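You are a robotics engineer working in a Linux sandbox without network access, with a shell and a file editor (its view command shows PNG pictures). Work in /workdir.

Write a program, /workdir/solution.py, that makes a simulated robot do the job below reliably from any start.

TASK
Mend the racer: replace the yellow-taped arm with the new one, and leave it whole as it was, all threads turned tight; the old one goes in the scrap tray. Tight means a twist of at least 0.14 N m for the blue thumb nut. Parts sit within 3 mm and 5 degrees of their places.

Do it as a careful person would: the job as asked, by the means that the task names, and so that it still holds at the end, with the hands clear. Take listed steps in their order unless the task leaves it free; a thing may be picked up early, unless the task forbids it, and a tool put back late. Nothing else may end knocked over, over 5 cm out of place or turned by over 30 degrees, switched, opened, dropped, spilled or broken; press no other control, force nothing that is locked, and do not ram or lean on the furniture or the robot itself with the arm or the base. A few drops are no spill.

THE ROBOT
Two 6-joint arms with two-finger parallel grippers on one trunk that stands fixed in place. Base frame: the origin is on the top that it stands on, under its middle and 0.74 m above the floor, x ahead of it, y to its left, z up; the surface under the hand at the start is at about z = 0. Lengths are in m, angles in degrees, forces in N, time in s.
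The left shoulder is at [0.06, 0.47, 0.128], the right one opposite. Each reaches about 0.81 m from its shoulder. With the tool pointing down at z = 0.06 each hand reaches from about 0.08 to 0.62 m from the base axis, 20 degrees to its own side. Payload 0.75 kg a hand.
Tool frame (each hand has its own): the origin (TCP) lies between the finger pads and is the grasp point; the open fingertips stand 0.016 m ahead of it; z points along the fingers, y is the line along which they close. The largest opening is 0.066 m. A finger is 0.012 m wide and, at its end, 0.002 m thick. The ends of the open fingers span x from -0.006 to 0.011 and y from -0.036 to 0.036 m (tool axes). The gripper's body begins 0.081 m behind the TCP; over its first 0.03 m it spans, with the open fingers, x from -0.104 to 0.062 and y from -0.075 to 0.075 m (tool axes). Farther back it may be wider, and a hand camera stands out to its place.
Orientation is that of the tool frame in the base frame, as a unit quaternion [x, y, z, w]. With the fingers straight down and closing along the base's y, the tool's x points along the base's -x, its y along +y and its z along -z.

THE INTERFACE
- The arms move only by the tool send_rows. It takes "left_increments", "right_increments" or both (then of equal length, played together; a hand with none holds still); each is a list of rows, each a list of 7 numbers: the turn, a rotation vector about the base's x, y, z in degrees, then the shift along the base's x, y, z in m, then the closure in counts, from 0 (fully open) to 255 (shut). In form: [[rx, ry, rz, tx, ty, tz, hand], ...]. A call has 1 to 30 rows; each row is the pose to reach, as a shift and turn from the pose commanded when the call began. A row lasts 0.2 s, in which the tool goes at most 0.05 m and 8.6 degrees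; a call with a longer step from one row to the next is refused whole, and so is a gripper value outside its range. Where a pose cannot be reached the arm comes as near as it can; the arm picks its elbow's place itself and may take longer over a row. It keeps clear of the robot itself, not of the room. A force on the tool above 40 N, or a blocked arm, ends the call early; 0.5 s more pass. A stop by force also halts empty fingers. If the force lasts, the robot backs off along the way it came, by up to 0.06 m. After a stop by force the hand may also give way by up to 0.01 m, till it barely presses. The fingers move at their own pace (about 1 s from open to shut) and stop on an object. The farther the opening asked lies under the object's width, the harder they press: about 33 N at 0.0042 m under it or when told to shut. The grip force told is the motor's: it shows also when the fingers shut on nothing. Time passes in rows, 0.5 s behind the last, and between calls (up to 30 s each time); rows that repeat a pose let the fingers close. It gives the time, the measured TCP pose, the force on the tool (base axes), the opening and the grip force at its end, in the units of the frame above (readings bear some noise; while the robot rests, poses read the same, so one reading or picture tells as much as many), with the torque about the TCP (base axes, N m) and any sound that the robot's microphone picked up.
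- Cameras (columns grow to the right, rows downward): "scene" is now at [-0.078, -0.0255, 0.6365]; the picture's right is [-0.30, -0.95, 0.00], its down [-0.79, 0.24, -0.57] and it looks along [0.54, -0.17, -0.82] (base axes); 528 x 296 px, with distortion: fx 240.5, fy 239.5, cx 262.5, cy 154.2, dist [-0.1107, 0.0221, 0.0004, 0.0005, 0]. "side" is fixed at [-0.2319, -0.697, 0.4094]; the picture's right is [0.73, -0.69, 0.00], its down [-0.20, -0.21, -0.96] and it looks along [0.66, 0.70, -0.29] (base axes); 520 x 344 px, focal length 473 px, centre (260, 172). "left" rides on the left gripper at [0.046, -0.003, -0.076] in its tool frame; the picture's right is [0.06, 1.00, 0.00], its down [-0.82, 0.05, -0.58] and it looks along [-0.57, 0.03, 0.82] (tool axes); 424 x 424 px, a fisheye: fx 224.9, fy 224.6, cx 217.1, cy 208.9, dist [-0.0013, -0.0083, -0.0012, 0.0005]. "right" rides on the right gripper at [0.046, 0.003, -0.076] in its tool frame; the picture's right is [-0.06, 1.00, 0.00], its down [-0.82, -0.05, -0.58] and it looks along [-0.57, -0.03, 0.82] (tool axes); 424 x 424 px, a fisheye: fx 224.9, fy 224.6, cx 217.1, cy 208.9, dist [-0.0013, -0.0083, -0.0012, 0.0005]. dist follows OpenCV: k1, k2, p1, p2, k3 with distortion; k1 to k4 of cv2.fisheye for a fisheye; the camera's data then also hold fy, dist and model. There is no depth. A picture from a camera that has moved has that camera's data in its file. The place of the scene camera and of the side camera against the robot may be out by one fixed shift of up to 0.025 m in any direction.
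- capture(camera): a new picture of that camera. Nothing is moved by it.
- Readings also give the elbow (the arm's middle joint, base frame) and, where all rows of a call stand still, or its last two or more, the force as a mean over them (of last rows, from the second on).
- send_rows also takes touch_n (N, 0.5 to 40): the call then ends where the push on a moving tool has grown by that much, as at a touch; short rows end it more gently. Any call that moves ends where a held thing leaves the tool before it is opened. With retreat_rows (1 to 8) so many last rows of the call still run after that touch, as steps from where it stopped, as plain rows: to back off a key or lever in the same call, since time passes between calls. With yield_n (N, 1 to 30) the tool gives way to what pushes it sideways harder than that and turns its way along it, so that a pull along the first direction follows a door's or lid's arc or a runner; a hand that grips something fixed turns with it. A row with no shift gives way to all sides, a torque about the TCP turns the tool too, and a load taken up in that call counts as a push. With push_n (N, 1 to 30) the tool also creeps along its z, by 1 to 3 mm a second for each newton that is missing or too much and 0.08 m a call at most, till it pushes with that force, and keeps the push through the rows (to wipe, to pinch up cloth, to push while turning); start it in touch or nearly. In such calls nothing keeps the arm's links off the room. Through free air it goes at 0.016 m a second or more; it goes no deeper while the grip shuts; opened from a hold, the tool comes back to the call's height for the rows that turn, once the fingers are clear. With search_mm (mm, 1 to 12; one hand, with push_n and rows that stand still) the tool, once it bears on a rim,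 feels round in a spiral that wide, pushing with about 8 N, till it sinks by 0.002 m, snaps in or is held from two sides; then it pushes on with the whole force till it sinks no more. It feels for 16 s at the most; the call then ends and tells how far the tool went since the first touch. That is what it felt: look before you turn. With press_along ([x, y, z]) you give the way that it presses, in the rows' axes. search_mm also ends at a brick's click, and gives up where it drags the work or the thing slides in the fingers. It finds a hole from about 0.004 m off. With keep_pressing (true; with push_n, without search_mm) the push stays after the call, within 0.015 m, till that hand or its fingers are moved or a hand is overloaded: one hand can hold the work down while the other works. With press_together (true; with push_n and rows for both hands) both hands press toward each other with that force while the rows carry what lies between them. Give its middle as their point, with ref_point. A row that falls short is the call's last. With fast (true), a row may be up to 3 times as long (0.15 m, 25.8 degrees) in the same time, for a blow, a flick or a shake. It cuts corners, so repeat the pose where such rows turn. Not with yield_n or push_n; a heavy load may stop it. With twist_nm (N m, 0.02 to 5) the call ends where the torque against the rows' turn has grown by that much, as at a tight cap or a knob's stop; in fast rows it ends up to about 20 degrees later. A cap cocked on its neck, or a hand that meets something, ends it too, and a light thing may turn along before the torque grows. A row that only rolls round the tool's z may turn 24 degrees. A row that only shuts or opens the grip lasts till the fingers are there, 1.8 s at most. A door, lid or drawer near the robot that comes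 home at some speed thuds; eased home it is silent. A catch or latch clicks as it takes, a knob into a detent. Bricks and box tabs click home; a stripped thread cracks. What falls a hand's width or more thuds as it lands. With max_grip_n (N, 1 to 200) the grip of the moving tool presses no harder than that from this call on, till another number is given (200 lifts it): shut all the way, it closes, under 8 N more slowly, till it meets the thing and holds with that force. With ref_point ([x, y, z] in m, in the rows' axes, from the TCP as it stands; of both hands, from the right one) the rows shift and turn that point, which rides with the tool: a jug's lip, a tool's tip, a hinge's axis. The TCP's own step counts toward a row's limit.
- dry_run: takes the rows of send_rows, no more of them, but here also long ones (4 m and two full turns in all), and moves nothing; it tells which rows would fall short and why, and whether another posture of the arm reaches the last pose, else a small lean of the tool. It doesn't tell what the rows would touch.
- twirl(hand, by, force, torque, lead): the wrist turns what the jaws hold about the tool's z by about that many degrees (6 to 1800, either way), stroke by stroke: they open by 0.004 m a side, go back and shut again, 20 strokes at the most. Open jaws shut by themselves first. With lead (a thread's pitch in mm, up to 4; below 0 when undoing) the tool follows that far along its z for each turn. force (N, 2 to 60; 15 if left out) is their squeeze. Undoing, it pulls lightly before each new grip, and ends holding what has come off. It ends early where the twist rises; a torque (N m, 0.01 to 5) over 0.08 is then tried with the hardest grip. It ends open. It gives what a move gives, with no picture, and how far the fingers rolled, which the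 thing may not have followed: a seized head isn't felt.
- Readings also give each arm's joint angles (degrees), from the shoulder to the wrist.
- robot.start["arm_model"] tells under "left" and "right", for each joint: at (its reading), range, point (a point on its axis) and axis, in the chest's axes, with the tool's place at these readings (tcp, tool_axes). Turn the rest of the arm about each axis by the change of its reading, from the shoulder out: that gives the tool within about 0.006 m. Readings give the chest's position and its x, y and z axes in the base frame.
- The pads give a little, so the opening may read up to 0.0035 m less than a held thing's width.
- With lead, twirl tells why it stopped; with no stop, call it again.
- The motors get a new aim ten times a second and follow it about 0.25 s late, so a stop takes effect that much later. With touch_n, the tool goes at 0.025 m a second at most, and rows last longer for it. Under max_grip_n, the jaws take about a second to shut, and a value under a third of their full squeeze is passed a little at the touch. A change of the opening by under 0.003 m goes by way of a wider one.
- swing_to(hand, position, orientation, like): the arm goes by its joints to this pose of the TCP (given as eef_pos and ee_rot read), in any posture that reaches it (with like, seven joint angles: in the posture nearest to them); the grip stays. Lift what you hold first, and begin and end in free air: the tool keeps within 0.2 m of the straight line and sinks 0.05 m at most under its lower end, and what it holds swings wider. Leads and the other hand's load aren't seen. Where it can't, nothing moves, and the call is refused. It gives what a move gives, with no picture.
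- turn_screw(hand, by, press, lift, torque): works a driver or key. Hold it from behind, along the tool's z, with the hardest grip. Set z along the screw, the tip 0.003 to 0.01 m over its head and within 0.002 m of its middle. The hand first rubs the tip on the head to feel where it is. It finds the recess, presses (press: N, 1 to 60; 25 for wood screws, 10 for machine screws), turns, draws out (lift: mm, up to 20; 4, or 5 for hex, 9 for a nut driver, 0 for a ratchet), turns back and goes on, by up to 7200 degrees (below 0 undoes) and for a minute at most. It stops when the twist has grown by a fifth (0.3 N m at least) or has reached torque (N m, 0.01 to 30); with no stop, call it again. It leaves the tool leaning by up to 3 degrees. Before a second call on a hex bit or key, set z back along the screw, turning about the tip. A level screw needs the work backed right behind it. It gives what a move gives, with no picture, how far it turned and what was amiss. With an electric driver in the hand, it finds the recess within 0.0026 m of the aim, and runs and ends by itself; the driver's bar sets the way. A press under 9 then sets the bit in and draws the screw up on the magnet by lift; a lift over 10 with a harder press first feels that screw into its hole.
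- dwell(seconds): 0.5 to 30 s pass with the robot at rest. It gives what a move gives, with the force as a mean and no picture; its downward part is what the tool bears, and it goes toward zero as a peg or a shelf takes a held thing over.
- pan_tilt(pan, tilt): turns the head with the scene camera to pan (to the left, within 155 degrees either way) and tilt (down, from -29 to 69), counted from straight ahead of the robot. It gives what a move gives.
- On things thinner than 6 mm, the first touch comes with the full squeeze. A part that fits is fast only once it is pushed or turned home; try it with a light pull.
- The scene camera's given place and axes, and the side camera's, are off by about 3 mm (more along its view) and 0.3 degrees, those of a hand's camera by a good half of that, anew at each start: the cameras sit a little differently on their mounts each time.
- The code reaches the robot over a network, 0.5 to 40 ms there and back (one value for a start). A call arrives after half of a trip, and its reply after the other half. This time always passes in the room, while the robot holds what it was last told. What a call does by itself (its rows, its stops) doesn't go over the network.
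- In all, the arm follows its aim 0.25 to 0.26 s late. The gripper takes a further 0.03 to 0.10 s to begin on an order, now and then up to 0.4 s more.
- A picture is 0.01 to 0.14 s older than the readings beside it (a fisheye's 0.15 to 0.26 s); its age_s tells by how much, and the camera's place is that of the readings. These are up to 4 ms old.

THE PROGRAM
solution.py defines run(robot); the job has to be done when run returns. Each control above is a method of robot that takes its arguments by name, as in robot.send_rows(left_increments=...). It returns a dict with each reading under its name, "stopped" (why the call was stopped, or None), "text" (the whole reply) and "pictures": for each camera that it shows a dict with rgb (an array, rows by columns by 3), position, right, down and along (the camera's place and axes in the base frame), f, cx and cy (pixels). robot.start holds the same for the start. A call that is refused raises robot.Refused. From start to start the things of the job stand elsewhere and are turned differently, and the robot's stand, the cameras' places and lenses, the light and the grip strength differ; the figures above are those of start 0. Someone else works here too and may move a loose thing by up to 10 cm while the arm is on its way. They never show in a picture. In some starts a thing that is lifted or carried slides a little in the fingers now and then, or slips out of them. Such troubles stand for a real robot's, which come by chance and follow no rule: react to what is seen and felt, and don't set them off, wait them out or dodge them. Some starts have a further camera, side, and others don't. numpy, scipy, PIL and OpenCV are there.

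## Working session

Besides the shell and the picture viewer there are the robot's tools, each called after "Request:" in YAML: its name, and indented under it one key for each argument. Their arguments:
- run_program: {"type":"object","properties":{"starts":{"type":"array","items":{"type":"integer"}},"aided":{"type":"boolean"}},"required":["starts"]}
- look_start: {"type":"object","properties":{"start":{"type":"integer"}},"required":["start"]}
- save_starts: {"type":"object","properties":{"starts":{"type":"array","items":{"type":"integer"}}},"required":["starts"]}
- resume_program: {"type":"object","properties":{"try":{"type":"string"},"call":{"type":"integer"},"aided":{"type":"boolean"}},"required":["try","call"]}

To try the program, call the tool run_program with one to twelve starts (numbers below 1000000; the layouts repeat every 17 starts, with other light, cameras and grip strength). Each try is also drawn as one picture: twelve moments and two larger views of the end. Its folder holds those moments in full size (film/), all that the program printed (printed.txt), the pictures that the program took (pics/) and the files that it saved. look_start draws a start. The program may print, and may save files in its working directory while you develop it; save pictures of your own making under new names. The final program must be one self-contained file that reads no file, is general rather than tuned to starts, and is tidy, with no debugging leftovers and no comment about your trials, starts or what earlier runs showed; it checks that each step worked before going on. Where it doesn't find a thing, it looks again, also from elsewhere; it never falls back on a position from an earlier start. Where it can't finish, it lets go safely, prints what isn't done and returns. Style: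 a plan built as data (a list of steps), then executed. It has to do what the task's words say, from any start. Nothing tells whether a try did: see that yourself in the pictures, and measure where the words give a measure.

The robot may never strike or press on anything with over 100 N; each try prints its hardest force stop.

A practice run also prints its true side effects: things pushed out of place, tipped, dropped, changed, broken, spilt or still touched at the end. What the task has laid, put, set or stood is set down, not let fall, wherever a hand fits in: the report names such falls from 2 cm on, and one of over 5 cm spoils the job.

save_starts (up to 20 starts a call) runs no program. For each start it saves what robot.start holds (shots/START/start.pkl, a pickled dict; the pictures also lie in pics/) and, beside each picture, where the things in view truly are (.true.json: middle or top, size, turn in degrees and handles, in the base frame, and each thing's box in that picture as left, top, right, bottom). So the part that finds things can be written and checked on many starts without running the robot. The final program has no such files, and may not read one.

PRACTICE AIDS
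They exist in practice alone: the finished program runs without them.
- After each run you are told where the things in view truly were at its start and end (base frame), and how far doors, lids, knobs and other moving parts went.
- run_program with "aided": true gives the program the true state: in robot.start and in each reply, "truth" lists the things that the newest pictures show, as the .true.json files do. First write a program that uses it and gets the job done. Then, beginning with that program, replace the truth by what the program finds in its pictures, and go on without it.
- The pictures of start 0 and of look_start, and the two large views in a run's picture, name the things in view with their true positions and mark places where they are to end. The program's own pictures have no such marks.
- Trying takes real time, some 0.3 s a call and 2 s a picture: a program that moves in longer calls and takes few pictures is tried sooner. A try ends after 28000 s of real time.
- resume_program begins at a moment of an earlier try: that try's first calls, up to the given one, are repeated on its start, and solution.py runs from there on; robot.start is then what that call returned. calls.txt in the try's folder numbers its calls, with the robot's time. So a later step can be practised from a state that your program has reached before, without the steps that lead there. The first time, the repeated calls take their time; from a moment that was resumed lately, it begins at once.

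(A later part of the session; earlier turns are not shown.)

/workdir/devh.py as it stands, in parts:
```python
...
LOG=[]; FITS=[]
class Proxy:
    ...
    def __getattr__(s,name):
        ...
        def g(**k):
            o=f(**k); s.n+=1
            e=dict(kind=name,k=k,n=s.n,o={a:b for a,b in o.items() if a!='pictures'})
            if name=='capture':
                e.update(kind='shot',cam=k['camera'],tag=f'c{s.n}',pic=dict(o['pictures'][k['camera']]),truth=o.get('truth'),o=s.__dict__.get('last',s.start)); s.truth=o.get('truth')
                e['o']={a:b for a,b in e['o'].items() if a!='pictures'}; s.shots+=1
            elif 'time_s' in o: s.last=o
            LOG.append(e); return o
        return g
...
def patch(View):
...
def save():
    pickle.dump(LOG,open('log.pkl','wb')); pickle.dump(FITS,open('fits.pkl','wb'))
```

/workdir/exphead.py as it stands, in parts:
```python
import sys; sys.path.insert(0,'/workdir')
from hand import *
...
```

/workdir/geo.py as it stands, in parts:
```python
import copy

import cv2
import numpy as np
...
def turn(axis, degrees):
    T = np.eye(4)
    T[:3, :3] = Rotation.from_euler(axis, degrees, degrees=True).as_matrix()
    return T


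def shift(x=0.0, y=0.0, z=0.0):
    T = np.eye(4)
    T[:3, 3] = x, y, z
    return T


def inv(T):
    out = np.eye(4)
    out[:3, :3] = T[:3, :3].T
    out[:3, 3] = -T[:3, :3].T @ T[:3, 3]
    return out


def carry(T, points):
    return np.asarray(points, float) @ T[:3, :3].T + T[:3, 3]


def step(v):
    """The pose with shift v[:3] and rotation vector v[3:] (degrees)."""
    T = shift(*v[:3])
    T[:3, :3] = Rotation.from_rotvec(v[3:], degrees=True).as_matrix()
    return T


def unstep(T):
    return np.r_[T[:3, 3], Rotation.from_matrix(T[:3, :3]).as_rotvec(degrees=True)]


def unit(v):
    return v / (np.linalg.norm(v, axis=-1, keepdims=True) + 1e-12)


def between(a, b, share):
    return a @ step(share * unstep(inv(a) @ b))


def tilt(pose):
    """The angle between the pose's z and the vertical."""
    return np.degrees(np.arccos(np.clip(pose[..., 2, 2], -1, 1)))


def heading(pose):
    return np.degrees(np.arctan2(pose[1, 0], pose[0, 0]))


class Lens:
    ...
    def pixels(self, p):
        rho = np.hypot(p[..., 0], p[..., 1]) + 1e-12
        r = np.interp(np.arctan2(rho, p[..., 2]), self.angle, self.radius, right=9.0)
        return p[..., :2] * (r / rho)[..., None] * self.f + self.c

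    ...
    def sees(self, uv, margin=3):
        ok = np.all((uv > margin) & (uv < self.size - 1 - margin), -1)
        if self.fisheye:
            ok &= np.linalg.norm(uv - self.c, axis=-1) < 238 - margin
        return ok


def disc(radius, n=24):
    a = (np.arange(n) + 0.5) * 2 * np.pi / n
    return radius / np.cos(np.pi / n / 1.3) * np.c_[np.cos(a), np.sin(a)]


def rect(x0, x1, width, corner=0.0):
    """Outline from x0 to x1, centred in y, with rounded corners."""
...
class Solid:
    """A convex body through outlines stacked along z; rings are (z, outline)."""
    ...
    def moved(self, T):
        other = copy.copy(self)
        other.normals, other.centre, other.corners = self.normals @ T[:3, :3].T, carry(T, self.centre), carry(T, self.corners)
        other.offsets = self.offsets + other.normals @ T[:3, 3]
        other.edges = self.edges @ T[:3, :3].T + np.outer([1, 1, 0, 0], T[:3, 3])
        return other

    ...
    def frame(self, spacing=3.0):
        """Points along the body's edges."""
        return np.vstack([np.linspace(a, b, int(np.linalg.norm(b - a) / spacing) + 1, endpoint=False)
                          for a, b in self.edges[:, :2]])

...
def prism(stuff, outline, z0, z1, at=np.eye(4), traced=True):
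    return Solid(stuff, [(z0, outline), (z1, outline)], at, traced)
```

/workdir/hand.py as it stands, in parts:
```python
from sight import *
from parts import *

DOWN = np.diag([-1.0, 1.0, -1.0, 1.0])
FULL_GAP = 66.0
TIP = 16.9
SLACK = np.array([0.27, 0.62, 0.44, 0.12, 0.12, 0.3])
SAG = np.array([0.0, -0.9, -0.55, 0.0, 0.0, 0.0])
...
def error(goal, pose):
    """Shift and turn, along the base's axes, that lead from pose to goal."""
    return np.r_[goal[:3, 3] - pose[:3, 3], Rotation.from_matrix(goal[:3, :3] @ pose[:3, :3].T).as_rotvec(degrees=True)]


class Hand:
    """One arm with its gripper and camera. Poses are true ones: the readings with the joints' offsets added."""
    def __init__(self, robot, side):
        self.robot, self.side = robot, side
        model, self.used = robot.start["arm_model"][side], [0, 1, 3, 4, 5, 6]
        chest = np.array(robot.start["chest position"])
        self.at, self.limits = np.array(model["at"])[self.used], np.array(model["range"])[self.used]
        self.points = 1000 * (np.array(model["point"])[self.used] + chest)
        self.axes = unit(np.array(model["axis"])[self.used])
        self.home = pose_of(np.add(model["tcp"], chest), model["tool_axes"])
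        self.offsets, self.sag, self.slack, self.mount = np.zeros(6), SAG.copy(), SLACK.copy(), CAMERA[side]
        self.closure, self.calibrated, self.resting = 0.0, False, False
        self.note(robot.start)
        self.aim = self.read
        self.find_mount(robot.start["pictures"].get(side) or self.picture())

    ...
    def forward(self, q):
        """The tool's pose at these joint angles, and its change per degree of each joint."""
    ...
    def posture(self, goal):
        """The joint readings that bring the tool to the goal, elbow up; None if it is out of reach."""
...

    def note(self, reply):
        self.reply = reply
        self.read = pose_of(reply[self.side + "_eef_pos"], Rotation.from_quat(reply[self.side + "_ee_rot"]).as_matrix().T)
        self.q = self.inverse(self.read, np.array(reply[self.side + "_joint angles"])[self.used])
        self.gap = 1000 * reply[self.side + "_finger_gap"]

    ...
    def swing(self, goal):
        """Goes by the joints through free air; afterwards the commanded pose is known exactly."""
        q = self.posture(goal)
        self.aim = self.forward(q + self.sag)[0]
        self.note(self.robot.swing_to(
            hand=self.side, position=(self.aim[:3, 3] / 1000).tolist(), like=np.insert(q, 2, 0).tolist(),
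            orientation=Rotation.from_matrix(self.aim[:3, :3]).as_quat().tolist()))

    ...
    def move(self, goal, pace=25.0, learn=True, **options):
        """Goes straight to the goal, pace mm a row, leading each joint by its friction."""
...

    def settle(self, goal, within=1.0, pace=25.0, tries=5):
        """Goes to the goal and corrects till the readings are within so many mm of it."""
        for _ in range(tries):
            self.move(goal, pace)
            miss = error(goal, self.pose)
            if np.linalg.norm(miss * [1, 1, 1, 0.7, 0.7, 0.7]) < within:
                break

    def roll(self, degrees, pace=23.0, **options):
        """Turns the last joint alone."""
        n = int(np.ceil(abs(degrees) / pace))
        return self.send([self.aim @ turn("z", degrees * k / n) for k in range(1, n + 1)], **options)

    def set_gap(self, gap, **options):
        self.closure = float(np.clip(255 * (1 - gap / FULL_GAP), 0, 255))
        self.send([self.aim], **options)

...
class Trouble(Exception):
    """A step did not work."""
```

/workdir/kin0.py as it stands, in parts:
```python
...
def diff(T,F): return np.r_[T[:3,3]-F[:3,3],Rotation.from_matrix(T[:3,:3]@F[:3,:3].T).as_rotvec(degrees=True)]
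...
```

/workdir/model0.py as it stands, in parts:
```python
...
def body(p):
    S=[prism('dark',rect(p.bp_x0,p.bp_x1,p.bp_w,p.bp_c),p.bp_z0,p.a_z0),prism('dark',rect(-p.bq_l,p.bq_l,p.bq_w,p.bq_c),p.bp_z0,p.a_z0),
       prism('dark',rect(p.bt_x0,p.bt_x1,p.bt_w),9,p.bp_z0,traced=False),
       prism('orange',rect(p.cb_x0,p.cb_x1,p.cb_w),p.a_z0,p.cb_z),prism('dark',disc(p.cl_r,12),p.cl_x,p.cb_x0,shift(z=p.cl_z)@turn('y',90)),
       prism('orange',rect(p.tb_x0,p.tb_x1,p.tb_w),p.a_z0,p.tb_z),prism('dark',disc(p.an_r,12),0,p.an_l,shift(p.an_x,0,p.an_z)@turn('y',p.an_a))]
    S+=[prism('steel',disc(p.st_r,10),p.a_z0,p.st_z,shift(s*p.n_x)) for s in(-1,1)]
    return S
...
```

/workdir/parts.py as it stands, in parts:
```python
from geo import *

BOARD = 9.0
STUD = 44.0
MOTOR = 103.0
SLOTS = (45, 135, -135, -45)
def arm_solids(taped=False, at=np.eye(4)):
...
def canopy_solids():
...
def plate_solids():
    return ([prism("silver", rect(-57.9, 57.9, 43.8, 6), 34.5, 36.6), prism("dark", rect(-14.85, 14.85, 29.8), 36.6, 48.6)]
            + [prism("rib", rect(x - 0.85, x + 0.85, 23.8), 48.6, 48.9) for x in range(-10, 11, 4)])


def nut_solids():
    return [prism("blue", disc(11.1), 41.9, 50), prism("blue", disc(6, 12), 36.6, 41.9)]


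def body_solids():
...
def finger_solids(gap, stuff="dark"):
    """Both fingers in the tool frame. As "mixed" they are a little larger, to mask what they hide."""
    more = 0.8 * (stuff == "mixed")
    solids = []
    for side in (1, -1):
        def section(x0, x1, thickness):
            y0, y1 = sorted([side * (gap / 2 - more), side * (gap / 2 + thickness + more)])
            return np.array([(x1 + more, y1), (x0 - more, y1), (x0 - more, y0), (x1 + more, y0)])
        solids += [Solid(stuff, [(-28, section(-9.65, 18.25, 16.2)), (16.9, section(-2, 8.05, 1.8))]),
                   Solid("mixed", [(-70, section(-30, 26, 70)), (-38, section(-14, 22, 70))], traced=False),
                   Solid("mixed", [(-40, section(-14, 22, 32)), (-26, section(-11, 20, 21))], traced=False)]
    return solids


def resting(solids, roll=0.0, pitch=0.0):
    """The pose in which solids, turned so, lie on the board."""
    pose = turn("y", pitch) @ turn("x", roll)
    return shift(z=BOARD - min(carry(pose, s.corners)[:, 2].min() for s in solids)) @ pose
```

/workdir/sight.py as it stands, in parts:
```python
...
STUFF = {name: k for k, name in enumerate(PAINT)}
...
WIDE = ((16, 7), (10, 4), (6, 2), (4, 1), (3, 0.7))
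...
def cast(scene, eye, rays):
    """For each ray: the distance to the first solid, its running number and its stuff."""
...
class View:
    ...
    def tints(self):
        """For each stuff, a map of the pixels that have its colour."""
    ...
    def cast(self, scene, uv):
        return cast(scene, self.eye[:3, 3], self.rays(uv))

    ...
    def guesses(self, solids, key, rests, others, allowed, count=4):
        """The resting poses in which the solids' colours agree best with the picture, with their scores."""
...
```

```bash
cd /workdir && cat >> parts.py <<'E'


def tray_solids():
    return [prism("red", rect(-83, 83, 76), 9, 13),
            *[prism("red", rect(-85, 85, 3), 9, 37, shift(y=y)) for y in (-38.5, 38.5)],
            *[prism("red", rect(x - 1.5, x + 1.5, 80), 9, 37) for x in (-83.5, 83.5)]]


def surroundings():
    """What the hands keep away from: the robot's mast and feet, and the leaflet at the back of the bench."""
    return [prism("mixed", disc(55), 0, 700), *[prism("mixed", disc(85), 0, 160, shift(60, y)) for y in (-470, 470)],
            Solid("mixed", [(0, rect(505, 800, 1600)), (280, rect(600, 800, 1600))])]


def gripper_points(gap):
    """Points on the edges of the fingers, the gripper's body and its camera, in the tool frame."""
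    fingers = finger_solids(gap)
    bulk = [*fingers[2::3], prism("dark", rect(-20, 24, 150), -81, -55), prism("dark", rect(-104, 62, 150), -111, -81),
            prism("dark", rect(25, 72, 44), -100, -68)]
    return np.vstack([s.frame(3) for s in fingers[::3]] + [s.frame(12) for s in bulk])


class Grips:
    """The tool poses, in a part's frame, in which the fingers close on a centre; the less their cost, the better."""

    def __init__(self, centre, width, depth, headings, cost, inset=3.0):
        ways = [(h, lean) for h in headings for lean in range(-180, 180, 10)]
        self.width, self.costs = width, np.array([cost(*way) for way in ways])
        self.poses = np.array([shift(*centre) @ turn("z", h) @ turn("y", lean) @ DOWN @ shift(-inset, 0, depth - TIP)
                               for h, lean in ways])


class Part:
    """A thing on the bench. Its pose is kept against its base: a hand, the racer's body, or None for the bench."""

    def __init__(self, name, solids, colour, lies=((0, 0),), grips=None, seat=None, draw=0.0):
        self.name, self.solids, self.colour, self.grips, self.seat, self.draw = name, solids, colour, grips, seat, draw
        self.rests = [resting(solids, *lie) for lie in lies]
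        self.points = np.vstack([s.frame(8) for s in solids])
        self.centre = (self.points.min(0) + self.points.max(0)) / 2
        self.base, self.local, self.sure = None, None, False

    @property
    def pose(self):
        return self.local if self.base is None else self.base.pose @ self.local

    @property
    def place(self):
        return carry(self.pose, self.centre)

    def put(self, pose, base):
        self.base, self.local = base, pose if base is None else inv(base.pose) @ pose


def make_parts():
    def upright(_, lean):
        return (lean / 8) ** 2

    def root_in_view(heading, lean):
        return ((abs(heading) - 25) / 20) ** 2 + ((lean - 20) / 15) ** 2

    arm_lies = ((0, -13), (0, 0), (93, -8), (-93, -8))
    bell = Grips((MOTOR, 0, 46.5), 27.4, 6.5, range(-175, 180, 10), root_in_view)
    head = Grips((0, 0, 46), 22.2, 5.5, range(0, 360, 30), upright, inset=0.7)
    parts = [Part("body", body_solids(), "orange"), Part("tray", tray_solids(), "red"),
             Part("canopy", canopy_solids(), "orange", ((0, 0), (90, 0), (-90, 0), (180, 0)),
                  Grips((0, 0, 50), 43.5, 6.5, (0, 180), upright), np.eye(4), 26),
             Part("plate", plate_solids(), "silver", ((0, 0), (180, 0)),
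                  Grips((0, 0, 42.6), 29.8, 3.6, (0, 180), upright), np.eye(4), 28),
             Part("old arm", arm_solids(taped=True), "teal", arm_lies, bell, None, 14),
             Part("new arm", arm_solids(), "teal", arm_lies, bell, None, 14)]
    parts += [Part(name, nut_solids(), "blue", ((0, 0), (90, 0), (180, 0)), head, shift(x), 24)
              for name, x in (("front nut", -STUD), ("rear nut", STUD))]
    parts += [Part(f"arm {k}", arm_solids(), "teal", arm_lies, bell, None, 14) for k in (1, 2, 3)]
    return {part.name: part for part in parts}
E
python - <<'E'
s=open('/workdir/parts.py').read()
s=s.replace('BOARD = 9.0\n','DOWN = np.diag([-1.0, 1.0, -1.0, 1.0])\nTIP = 16.9\nBOARD = 9.0\n').replace('(16.9, section','(TIP, section')
open('/workdir/parts.py','w').write(s)
s=open('/workdir/hand.py').read()
s=s.replace('DOWN = np.diag([-1.0, 1.0, -1.0, 1.0])\n','').replace('TIP = 16.9\n','')
s=s.replace('''    def note(self''','''    def may_reach(self, goals):
        """A quick test of many poses: is the wrist within the arm's length?"""
        wrist = (goals @ np.r_[carry(inv(self.home), self.points[3]), 1])[..., :3]
        return np.linalg.norm(wrist - self.points[1], axis=-1) < np.linalg.norm(np.diff(self.points[1:4], axis=0), axis=1).sum()

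    def note(self''')
open('/workdir/hand.py','w').write(s)
E
cat > job.py <<'E'
from hand import *

HEADROOM = 76.0
PITCH = 0.8
THREAD = 4.8
STROKE = 160.0
SQUEEZE = 18
CELL = 5.0
GRID = np.moveaxis(np.mgrid[120:520:CELL, -560:560:CELL, BOARD:BOARD + 1], 0, -1)[:, :, 0]


def viewpoint(target, distance, yaw=0.0, lean=0.0):
    """A tool pose from which the hand's camera sees the target, clear of the fingers."""
    return shift(*target) @ turn("z", yaw) @ turn("y", lean) @ DOWN @ shift(-20, 0, -distance)


class Job:
    def __init__(self, robot):
        self.hands = [Hand(robot, side) for side in ("right", "left")]
        self.hand, self.parts = self.hands[0], make_parts()
        self.body, self.around = self.parts["body"], surroundings()
        self.bare = np.zeros(GRID.shape[:2], bool)

    # Seeing

    def scene(self, *without):
        return [(p.solids, p.pose) for p in self.parts.values() if p.local is not None and p not in without]

    def look(self):
        """Takes a picture and brings the racer's pose up to date."""
        view = self.hand.look()
        pose = self.body.pose
        level = shift(*pose[:2, 3], self.level) @ turn("z", heading(pose))
        fit = view.fit(self.body.solids, pose, self.scene(self.body) + [self.hand.fingers()],
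                       [2, 2, 0.5, 0.2, 0.2, 1], prior=level)
        trace("body", fit, pose)  # DEV
        if fit.share > 0.5 and fit.count > 50:
            self.body.put(fit.pose, None)
        return view

    def track(self, view, part, spread, stages=WIDE, axes=np.eye(3)):
        """Refits a part near its known pose; tells whether it was seen there."""
        fit = view.fit(part.solids, part.pose, self.scene(part) + [self.hand.fingers()], spread, axes, stages)
        trace(part.name, fit, part.pose)  # DEV
        seen = fit.share > 0.5 and fit.count > 12
        if seen:
            part.put(fit.pose, part.base)
        return seen

    def note_ground(self, view):
        """Marks where the board is seen bare."""
        cells = GRID.reshape(-1, 3)
        uv, rays = view.pixels(cells), unit(cells - view.eye[:3, 3])
        seen = np.flatnonzero(view.lens.sees(uv) & (rays[:, 2] < -0.6))
        seen = seen[np.isinf(cast(self.scene() + [self.hand.fingers()], view.eye[:3, 3], rays[seen])[0])]
        u, v = np.round(uv[seen]).astype(int).T
        self.bare.flat[seen] = view.tints()[STUFF["ground"]][v, u]

    def spot(self, view, part, near=None, radius=np.inf, rests=None):
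        """The best fit of a part anywhere in the picture, or None."""
        def allowed(places):
            inside = (places[:, 0] > 30) & (places[:, 0] < 560)
            return inside & (near is None or np.linalg.norm(places[:, :2] - near[:2], axis=1) < radius)

        others = self.scene(part) + [self.hand.fingers()]
        best, most = None, 0
        for score, pose in view.guesses(part.solids, part.colour, rests or part.rests, others, allowed):
            fit = view.fit(part.solids, pose, others, [8, 8, 8, 8, 8, 8], stages=WIDE)
            trace(f"spot {part.name} {score:.2f}", fit, pose)  # DEV
            merit = fit.share**2 * np.sqrt(fit.count) * (0.5 + score)
            if fit.share > 0.55 and fit.count > 6 and merit > most:
                best, most = fit, merit
        return best

    def look_from(self, pose):
        """Looks from this pose, or from the nearest one on the way to the shoulder that the arm reaches."""
        inward = unit(np.r_[self.hand.points[0, :2] - pose[:2, 3], 0])
        for distance in range(0, 300, 15):
            goal = shift(*(distance * inward)) @ pose
            if self.can_stand(self.hand, goal, FULL_GAP, 10):
                self.travel(goal)
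                return self.look() if self.hand.calibrated else self.hand.look()
        raise Trouble("there is no place to look from")

    def nearest_hand(self, place):
        return min(self.hands, key=lambda hand: max(np.linalg.norm(place[:2] - hand.points[0, :2]), 640) - 5 * (hand is self.hand))

    def find(self, part):
        """Searches the bench for a part, from where it last was outward, and makes sure of it from close by."""
        last = self.body.place + [0, -150, 0] if part.local is None else part.place
        part.base, part.local = None, None
        places = sorted((np.array([x, y, BOARD]) for x in (170, 350) for y in range(-480, 400, 170)),
                        key=lambda place: np.linalg.norm(place - last))
        for place, yaw in [(np.r_[last[:2], BOARD], 0), (np.r_[last[:2], BOARD], 120)] + [(p, 0) for p in places]:
            self.use(self.nearest_hand(place))
            self.open(FULL_GAP)
            view = self.look_from(viewpoint(place, 190, yaw))
            self.note_ground(view)
            fit = self.spot(view, part)
            if fit and self.confirm(part, carry(fit.pose, part.centre)):
                return
        raise Trouble(f"the {part.name} is nowhere to be seen")

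    def confirm(self, part, place):
        self.use(self.nearest_hand(place))
        view = self.look_from(viewpoint(np.r_[place[:2], BOARD], 95 + np.ptp(part.points) / 5))
        fit = self.spot(view, part, place, 70)
        if fit:
            part.put(fit.pose, None)
        part.sure = bool(fit)
        self.note_ground(view)
        return part.sure

    # Getting to know the racer and the arms

    def find_racer(self):
        whole = Part("racer", body_solids() + canopy_solids() + [s for a in SLOTS for s in arm_solids(at=turn("z", a))], "orange")
        for y in (-130, 0, -280):
            view = self.look_from(viewpoint((310, y, BOARD), 230))
            fit = self.spot(view, whole)
            if fit and fit.count > 120:
                break
        else:
            raise Trouble("the racer is nowhere to be seen")
        whole.put(fit.pose, None)
        view = self.calibrate(whole)
        self.body.put(whole.pose, None)
        self.level = whole.pose[2, 3]
        tape = view.tints()[STUFF["yellow"]].astype(np.float32)
        marks = view.pixels(np.array([carry(whole.pose @ turn("z", a), (57.5, 0, 35.6)) for a in SLOTS]))
        yellow = [cv2.getRectSubPix(tape, (7, 7), tuple(uv)).mean() for uv in marks.tolist()]
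        trace(f"tape {yellow}")  # DEV
        if max(yellow) < 0.2:
            raise Trouble("no arm shows yellow tape")
        for name, slot in zip(("arm 1", "arm 2", "arm 3", "old arm"), np.array(SLOTS)[np.argsort(yellow)]):
            self.parts[name].seat = turn("z", slot)
        self.parts["new arm"].seat = self.parts["old arm"].seat
        for part in self.parts.values():
            if part.seat is not None and part.name != "new arm":
                part.base, part.local, part.sure = self.body, part.seat, True

    def calibrate(self, racer):
        """Finds the joints' offsets that make the racer stand level and at one place from all sides."""
        hand, sights, mount = self.hand, [], self.hand.mount
        known = racer.pose if self.body.local is not None else None
        for distance, yaw, lean in ((150, 0, 0), (120, 110, 15), (100, 200, 0), (95, 50, -10), (135, 0, 10)):
            view = self.look_from(viewpoint(racer.place * [1, 1, 0], distance, yaw, lean))
            fits = [view.fit(racer.solids, racer.pose, [hand.fingers()], [10, 10, 10, 4, 4, 4], stages=WIDE)]
            if not sights:
                fits.append(self.spot(view, racer, racer.place, 80) or fits[0])
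                if known is None:
                    fits += [view.fit(racer.solids, fit.pose @ turn("z", 180), [hand.fingers()], [3] * 6) for fit in fits]
            fit = max(fits, key=lambda fit: fit.share * fit.count)
            trace(f"cal {[round(float(f.share), 2) for f in fits]}", fit, racer.pose)  # DEV
            if fit.share < 0.55 or (known is not None and (fit.pose[:3, 0] @ known[:3, 0]) < 0):
                continue
            sights.append((hand.q, inv(view.eye) @ fit.pose))

            def misfit(x):
                pose = shift(*x[12:15]) @ turn("z", x[15])
                seen = [error(pose, hand.forward(q + x[:6])[0] @ step(x[6:12]) @ mount @ sight) for q, sight in sights]
                anchor = np.r_[x[0] / 0.01, x[14] / 2, np.zeros(4)] if known is None else error(known, pose) / 0.3
                return np.r_[(seen / np.repeat([0.4, 0.15], 3)).ravel(), x[:6] / 3, x[6:12] / np.repeat([0.3, 0.2], 3), anchor]

            solved = least_squares(misfit, np.r_[np.zeros(12), fit.pose[:3, 3], heading(fit.pose)])
            x = solved.x
            trace(f"  x {x} cost {solved.cost:.1f}")  # DEV
            hand.offsets, hand.mount = x[:6], step(x[6:12]) @ mount
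            racer.put(shift(*x[12:15]) @ turn("z", x[15]), None)
            view.eye = hand.pose @ hand.mount
        if len(sights) < 3:
            raise Trouble("the racer is not seen well enough")
        hand.calibrated = True
        return view

    def use(self, hand):
        """Lets this hand work and sends the other one aside."""
        if hand is not self.hand:
            self.go_home()
            self.hand = hand
        if not hand.calibrated:
            seated = [s.moved(p.local) for p in self.parts.values() if p.base is self.body for s in p.solids]
            racer = Part("racer", self.body.solids + seated, "orange")
            racer.put(self.body.pose, None)
            self.calibrate(racer)

    def go_home(self):
        self.travel(self.hand.resting)

    # Planning

    def clearance(self, points, *without, limit=25.0):
        least = limit
        for solids, pose in self.scene(*without) + [(self.around, np.eye(4))]:
            local = carry(inv(pose), points)
            least = min(least, *(solid.distance(local, limit) for solid in solids))
        return least

    def can_stand(self, hand, pose, gap, margin, *without):
        return hand.posture(pose) is not None and self.clearance(carry(pose, gripper_points(gap)), *without) > margin

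    def can_serve(self, hand, part, pose, grip):
        """Whether the hand can hold the part so at this pose, and lift it from there."""
        tool, low = pose @ grip, carry(pose, part.points)[:, 2].min()
        gap = part.grips.width + 8
        points = gripper_points(gap)
        return (carry(tool, points)[:, 2] - 8 * (points[:, 2] < -30)).min() > low + 1 \
            and min(s.distance(carry(grip, points), 5) for s in part.solids) > 0.8 \
            and self.can_stand(hand, tool, gap, 0.5, part) \
            and self.can_stand(hand, shift(z=max(HEADROOM - low, 0) + 5) @ tool, gap, 0.5, part)

    def route(self, part, start, goals, fussy, hands=None, grips=None):
        """The best hand, grip and goal to take a part from start to one of the goals (the earlier, the better)."""
        grips, costs = (part.grips.poses, part.grips.costs) if grips is None else (grips, np.zeros(len(grips)))
        picks, puts = start @ grips, np.array(goals)[:, None] @ grips
        leans = [tilt(poses @ DOWN) for poses in (picks, puts)]
        cost = costs * (1 if fussy else 0.1) + (leans[0] / 25) ** 2 + (leans[1] / 25) ** 2 + 0.1 * np.arange(len(goals))[:, None]
        cost += np.linalg.norm(picks[:, :2, 0] - puts[:, :, :2, 0], axis=2)
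        fair = (leans[0] < 56) & (leans[1] < 56) & (costs < (4 if fussy else np.inf))
        options = []
        for hand in hands or self.hands:
            extra = 2 * (hand is not self.hand) + 4 * (not hand.calibrated)
            near = np.argwhere(fair & hand.may_reach(picks) & hand.may_reach(shift(z=45) @ puts))
            options += [(cost[g, k] + extra, hand, g, k) for g, k in near]
        takes = {}
        for _, hand, g, k in sorted(options, key=lambda option: option[0])[:1500]:
            if (hand, k) not in takes:
                takes[hand, k] = self.can_serve(hand, part, start, grips[k])
            if takes[hand, k] and self.can_serve(hand, part, goals[g], grips[k]):
                return hand, grips[k], goals[g]
        return None

    def free_poses(self, part, rest, yaws, near, count=40):
        """Poses in which the part lies on bare board with room around it, the nearest first."""
        room = cv2.distanceTransform(np.uint8(np.pad(self.bare, 1)), cv2.DIST_L2, 3)[1:-1, 1:-1] * CELL
        cells = GRID[::3, ::3][room[::3, ::3] > 15]
        poses = []
        for cell in cells[np.argsort(np.linalg.norm(cells - near, axis=1))]:
            for yaw in yaws:
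                pose = turn("z", yaw) @ rest
                pose = shift(*(cell - carry(pose, part.centre))[:2], self.level) @ pose
                points = carry(pose, part.points)
                i, j = np.clip(np.round((points - GRID[0, 0])[:, :2] / CELL).astype(int), 0, np.array(room.shape) - 1).T
                if room[i, j].min() > 12 and self.clearance(points, part) > 24:
                    poses.append(pose)
            if len(poses) >= count:
                break
        return poses

    # Moving

    def load(self):
        return [part for part in self.parts.values() if part.base is self.hand]

    def go(self, goal, pace=25.0, **options):
        if not self.hand.move(goal, pace, **options):
            raise Trouble(f"a move was stopped: {self.hand.reply['stopped']}")

    def travel(self, goal):
        """Goes to the goal over everything that stands on the bench."""
        hand, here = self.hand, self.hand.pose
        if np.abs(error(goal, here) * [1, 1, 0, 1, 1, 1]).max() > 12:
            points = np.vstack([gripper_points(hand.gap)] + [carry(part.local, part.points) for part in self.load()])
            dip = min((points @ between(here, goal, f)[2, :3]).min() for f in np.linspace(0, 1, 5))
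            here, over = (shift(z=max(0, HEADROOM - dip - pose[2, 3])) @ pose for pose in (here, goal))
            if here[2, 3] > hand.pose[2, 3] + 3:
                self.go(here, 15)
            end = hand.posture(over)
            if end is not None and abs(end[5] - hand.q[5]) > 50 and tilt(here @ DOWN) < 12:
                hand.roll(end[5] - hand.q[5])
            if over[2, 3] > goal[2, 3] + 3:
                self.go(over)
        self.go(goal)

    def settle(self, goal, within=1.0, pace=10.0):
        """Goes to the goal and corrects till the readings are within so many mm of it."""
        for _ in range(5):
            self.go(goal, pace)
            if np.linalg.norm(error(goal, self.hand.pose) * [1, 1, 0.6, 0.7, 0.7, 0.7]) < within:
                break

    def open(self, gap):
        for part in self.load():
            part.put(part.pose, None)
        if abs(self.hand.gap - gap) > 2:
            self.hand.set_gap(min(gap, FULL_GAP))

    def shut(self, part, force=SQUEEZE):
        self.hand.set_gap(0, max_grip_n=force)
        if not -4.5 < self.hand.gap - part.grips.width < 2:
            raise Trouble(f"the fingers did not close on the {part.name}")

    def reach_for(self, part, grip, room=18):
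        """Brings the open fingers around the part, looking at it on the way."""
        self.travel(part.pose @ grip @ shift(z=-42))
        self.open(part.grips.width + room)
        for back in (20, 0):
            spread = [1, 1, 1, 1, 1, 2] if part.base is self.body else [4, 4, 4, 3, 3, 5]
            if not self.track(self.look(), part, spread) and part.base is None:
                part.sure = False
                raise Trouble(f"the {part.name} is not where it was")
            self.settle(part.pose @ grip @ shift(z=-back), 1.2 + back / 10)

    def check_hold(self, part):
        """Looks where the part sits in the fingers."""
        view = self.look()
        if abs(self.hand.gap - part.grips.width + 1.5) > 4 or not self.track(view, part, [2, 0.5, 2, 1, 3, 1], axes=self.hand.pose[:3, :3]):
            raise Trouble(f"the {part.name} is not in the fingers as it was taken")
        return view

    def lift(self, part):
        """Lifts the gripped part straight off what it sits on."""
        height = part.draw if part.base is self.body else 12
        part.put(part.pose, self.hand)
        self.go(shift(z=height) @ self.hand.pose, 6)
        self.check_hold(part)

    def set_down(self, part, goal):
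        self.travel(shift(z=25) @ goal @ inv(part.local))
        self.check_hold(part)
        self.go(shift(z=-0.5) @ goal @ inv(part.local), 6, learn=False)
        self.let_go(part)

    def let_go(self, part):
        self.open(part.grips.width + 14)
        self.go(self.hand.pose @ shift(z=-32), 12)
        part.sure = self.track(self.look(), part, [3, 3, 3, 3, 3, 3])

    # Steps

    def survey(self):
        for hand in self.hands[::-1]:
            hand.swing(hand.resting)
        self.find_racer()
        for name in ("new arm", "tray"):
            self.find(self.parts[name])

    def park(self, part):
        way = self.route(part, part.pose, self.free_poses(part, part.rests[0], (0, 90), self.body.place), True)
        hand, grip, goal = way
        self.use(hand)
        self.reach_for(part, grip, 8 if part.colour == "blue" else 18)
        self.shut(part)
        self.lift(part)
        self.set_down(part, goal)

    def over_stud(self, nut, roll):
        """The tool's pose around a nut on its stud, with the wrist at this angle."""
        yaw = heading(self.hand.pose @ DOWN) + self.hand.q[5] - roll
        return shift(*carry(nut.pose, (0, 0, 41.5 + TIP))) @ turn("z", yaw) @ DOWN @ shift(-0.5)

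    def regrip(self, nut, roll, force=SQUEEZE):
        """Opens, rolls the wrist to this angle and takes the nut again, centred on the stud."""
        hand = self.hand
        self.open(nut.grips.width + 7)
        hand.roll(roll - hand.q[5])
        self.look()
        goal = self.over_stud(nut, roll)
        trace(f"regrip {error(goal, hand.pose)[:3]}")  # DEV
        if np.linalg.norm(error(goal, hand.pose) * [1, 1, 0.6, 0.5, 0.5, 0]) > 1.3:
            self.settle(goal, 1.3)
        self.shut(nut, force)

    def unscrew(self, nut):
        hand, grip, _ = self.route(nut, nut.pose, [nut.pose], True)
        self.use(hand)
        self.travel(nut.pose @ grip @ shift(z=-25))
        self.open(nut.grips.width + 7)
        hand.roll(STROKE - hand.q[5])
        self.look()
        self.settle(self.over_stud(nut, STROKE) @ shift(z=-12), 1.5)
        rise = 0
        for _ in range(8):
            self.regrip(nut, STROKE)
            before = hand.q[5]
            hand.roll(-2 * STROKE)
            trace(f"stroke {hand.gap:.1f} {hand.reply[hand.side + '_moment']} {hand.reply['stopped']}")  # DEV
            rise += PITCH * (before - hand.q[5]) / 360
            nut.local = nut.seat @ shift(z=min(rise, THREAD))
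        self.lift(nut)
        goals = self.free_poses(nut, nut.rests[0], (heading(nut.pose),), self.body.place)
        self.set_down(nut, self.route(nut, nut.pose, goals, True, [hand], inv(nut.local)[None])[2])
E
python - <<'E'
s=open('/workdir/hand.py').read()
a=s.index('    def settle(self'); b=s.index('    def roll(self')
s=s[:a]+s[b:]
s=s.replace('self.closure, self.calibrated, self.resting = 0.0, False, False','self.closure, self.calibrated = 0.0, False\n        self.resting = shift(230, 0.85 * self.points[0, 1], 250) @ DOWN')
s=s.replace('from parts import *\n','from parts import *\nfrom devh import trace  # DEV\n')
open('/workdir/hand.py','w').write(s)
s=open('/workdir/parts.py').read()
s=s.replace('def gripper_points(gap):','@functools.cache\ndef gripper_points(gap):').replace('from geo import *','from geo import *')
open('/workdir/parts.py','w').write(s)
s=open('/workdir/geo.py').read()
s=s.replace('import copy\n','import copy\nimport functools\n')
open('/workdir/geo.py','w').write(s)
s=open('/workdir/job.py').read()
s=s.replace('gripper_points(hand.gap)','gripper_points(round(hand.gap))')
open('/workdir/job.py','w').write(s)
s=open('/workdir/devh.py').read()
s+='''
TRACE=[]; STATE={}; CUR=[None]
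def trace(t,fit=None,pose=None):
    from geo import unstep,Rotation
    r=CUR[0]; n=f"{r.n+r.n0:4d} {r.__dict__.get('last',r.start)['time_s']:6.1f} " if r else ''
    if fit is not None:
        d=Rotation.from_matrix(fit.pose[:3,:3]@pose[:3,:3].T).as_rotvec(degrees=True)
        t+=f" {fit.share:.2f}/{fit.count:.0f} at {unstep(fit.pose).round(1)} by {(fit.pose[:3,3]-pose[:3,3]).round(1)} {d.round(1)}".replace('  ',' ').replace('  ',' ')
    TRACE.append(n+t)
    with open('trace.txt','a') as f: f.write(n+t+'\\n')
def checkpoint(job,name):
    r=CUR[0]
    for h in job.hands: h.robot=None
    STATE[r.n+r.n0]=pickle.dumps(job)
    for h in job.hands: h.robot=r
    pickle.dump(STATE,open('state.pkl','wb')); trace(f'=== {name}')
def restore(robot,d,call):
    job=pickle.loads(pickle.load(open(f'/workdir/runs/{d}/state.pkl','rb'))[call]); robot.n0=call
    for h in job.hands: h.robot=robot
    return job
'''
s=s.replace("s.n=0;","s.n=0; s.n0=0; CUR[0]=s;").replace("tag=f'c{s.n}'","tag=f'c{s.n+s.n0}'").replace("n=s.n,o=","n=s.n+s.n0,o=")
s=s.replace("            LOG.append(e); return o","            if name!='capture' and (o.get('stopped') or extra(o)): trace(f'! {name} {extra(o)}')\n            LOG.append(e); return o")
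open('/workdir/devh.py','w').write(s)
E
cat > solution.py <<'E'
import sys; sys.path.insert(0,'/workdir')
from job import *
import devh
devh.patch(View)
def run(robot):
    robot=devh.Proxy(robot)
    try:
        j=Job(robot); P=j.parts
        j.survey(); devh.checkpoint(j,'surveyed')
        j.park(P['canopy']); devh.checkpoint(j,'canopy')
        j.unscrew(P['front nut']); devh.checkpoint(j,'nut')
        j.unscrew(P['rear nut']); devh.checkpoint(j,'nut')
        j.park(P['plate']); devh.checkpoint(j,'plate')
    finally: devh.save()
E
cat > fake.py <<'E'
import pickle,sys,numpy as np
from job import *
class R: pass
def job(k):
    r=R(); r.start=pickle.load(open(f'/workdir/shots/{k}/start.pkl','rb')); return Job(r)
E
python - <<'E'
import sys,time; sys.path.insert(0,'/workdir')
from fake import *
np.set_printoptions(precision=2,suppress=True,linewidth=180)
j=job(0); P=j.parts; j.level=0
for y0 in (-175,-125,-25,25):
    j.body.put(shift(330,y0),None)
    for n,a in zip(("arm 1", "arm 2", "arm 3", "old arm"),(45,135,-45,-135)): P[n].seat=turn('z',a)
    for p in P.values():
        if p.seat is not None and p.name!='new arm': p.base,p.local=j.body,p.seat
    j.bare[:]=(abs(GRID[...,0]-330)<140)&(abs(GRID[...,1]-y0)<300)
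    P['tray'].put(shift(420,y0+205)@turn('z',90),None)
    for n in ('canopy','front nut','rear nut','plate'):
        p=P[n]; t=time.time(); g=j.free_poses(p,p.rests[0],(0,90),j.body.place); t1=time.time(); w=j.route(p,p.pose,g,True)
        print(y0,n,len(g),w and (w[0].side,unstep(w[1]).round(),unstep(w[2]).round()),f'{t1-t:.1f} {time.time()-t1:.1f}')
        if w: p.put(w[2],None)
E
```

```text
-175 canopy 41 ('right', array([  3.,   0.,  60.,   0., 180.,   0.]), array([ 330., -305.,  -28.,    0.,    0.,    0.])) 1.6 0.0
-175 front nut 40 ('right', array([  1.,   0.,  57.,   0., 180.,   0.]), array([ 330., -245.,  -28.,    0.,    0.,    0.])) 0.9 0.0
-175 rear nut 40 ('right', array([  1.,   0.,  57.,   0., 180.,   0.]), array([330., -95., -28.,   0.,   0.,   0.])) 1.0 0.0
-175 plate 40 ('right', array([  3.,   0.,  56.,   0., 180.,   0.]), array([285., -35., -26.,   0.,   0.,   0.])) 1.5 0.0
-125 canopy 40 ('right', array([  3.,   0.,  60.,   0., 180.,   0.]), array([ 330., -260.,  -28.,    0.,    0.,    0.])) 1.5 0.0
-125 front nut 40 ('right', array([  1.,   0.,  57.,   0., 180.,   0.]), array([330., -50., -28.,   0.,   0.,   0.])) 1.0 0.0
-125 rear nut 40 ('right', array([  1.,   0.,  57.,   0., 180.,   0.]), array([ 330., -200.,  -28.,    0.,    0.,    0.])) 1.1 0.0
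-125 plate 40 ('right', array([  3.,   0.,  56.,   0., 180.,   0.]), array([285.,  10., -26.,   0.,   0.,   0.])) 1.5 0.0
-25 canopy 41 ('right', array([  3.,   0.,  60.,   0., 180.,   0.]), array([ 330., -155.,  -28.,    0.,    0.,    0.])) 1.6 0.0
-25 front nut 40 ('right', array([  1.,   0.,  57.,   0., 180.,   0.]), array([330., -95., -28.,   0.,   0.,   0.])) 1.0 0.0
-25 rear nut 40 ('right', array([ -1.,   0.,  57.,   0., 170.,   0.]), array([330.,  55., -28.,   0.,   0.,   0.])) 1.0 0.0
-25 plate 40 ('left', array([  3.,   0.,  56.,   0., 180.,   0.]), array([285., 115., -26.,   0.,   0.,   0.])) 1.4 0.0
25 canopy 40 ('right', array([  3.,   0.,  60.,   0., 180.,   0.]), array([ 330., -110.,  -28.,    0.,    0.,    0.])) 1.5 0.0
25 front nut 40 ('right', array([  1.,   0.,  57.,   0., 180.,   0.]), array([330., -50., -28.,   0.,   0.,   0.])) 1.0 0.0
25 rear nut 40 ('left', array([  1.,   0.,  57.,   0., 180.,   0.]), array([330., 100., -28.,   0.,   0.,   0.])) 1.0 0.0
25 plate 40 ('left', array([  3.,   0.,  56.,   0., 180.,   0.]), array([285., 160., -26.,   0.,   0.,   0.])) 1.5 0.0
```

```bash
cd /workdir && sed -i 's/return (lean \/ 8) \*\* 2/return (lean \/ 4) ** 2/' parts.py && sed -i 's/self.clearance(points, part) > 24/self.clearance(points, part, limit=33) > 32/' job.py
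```

```text
(no output)
```

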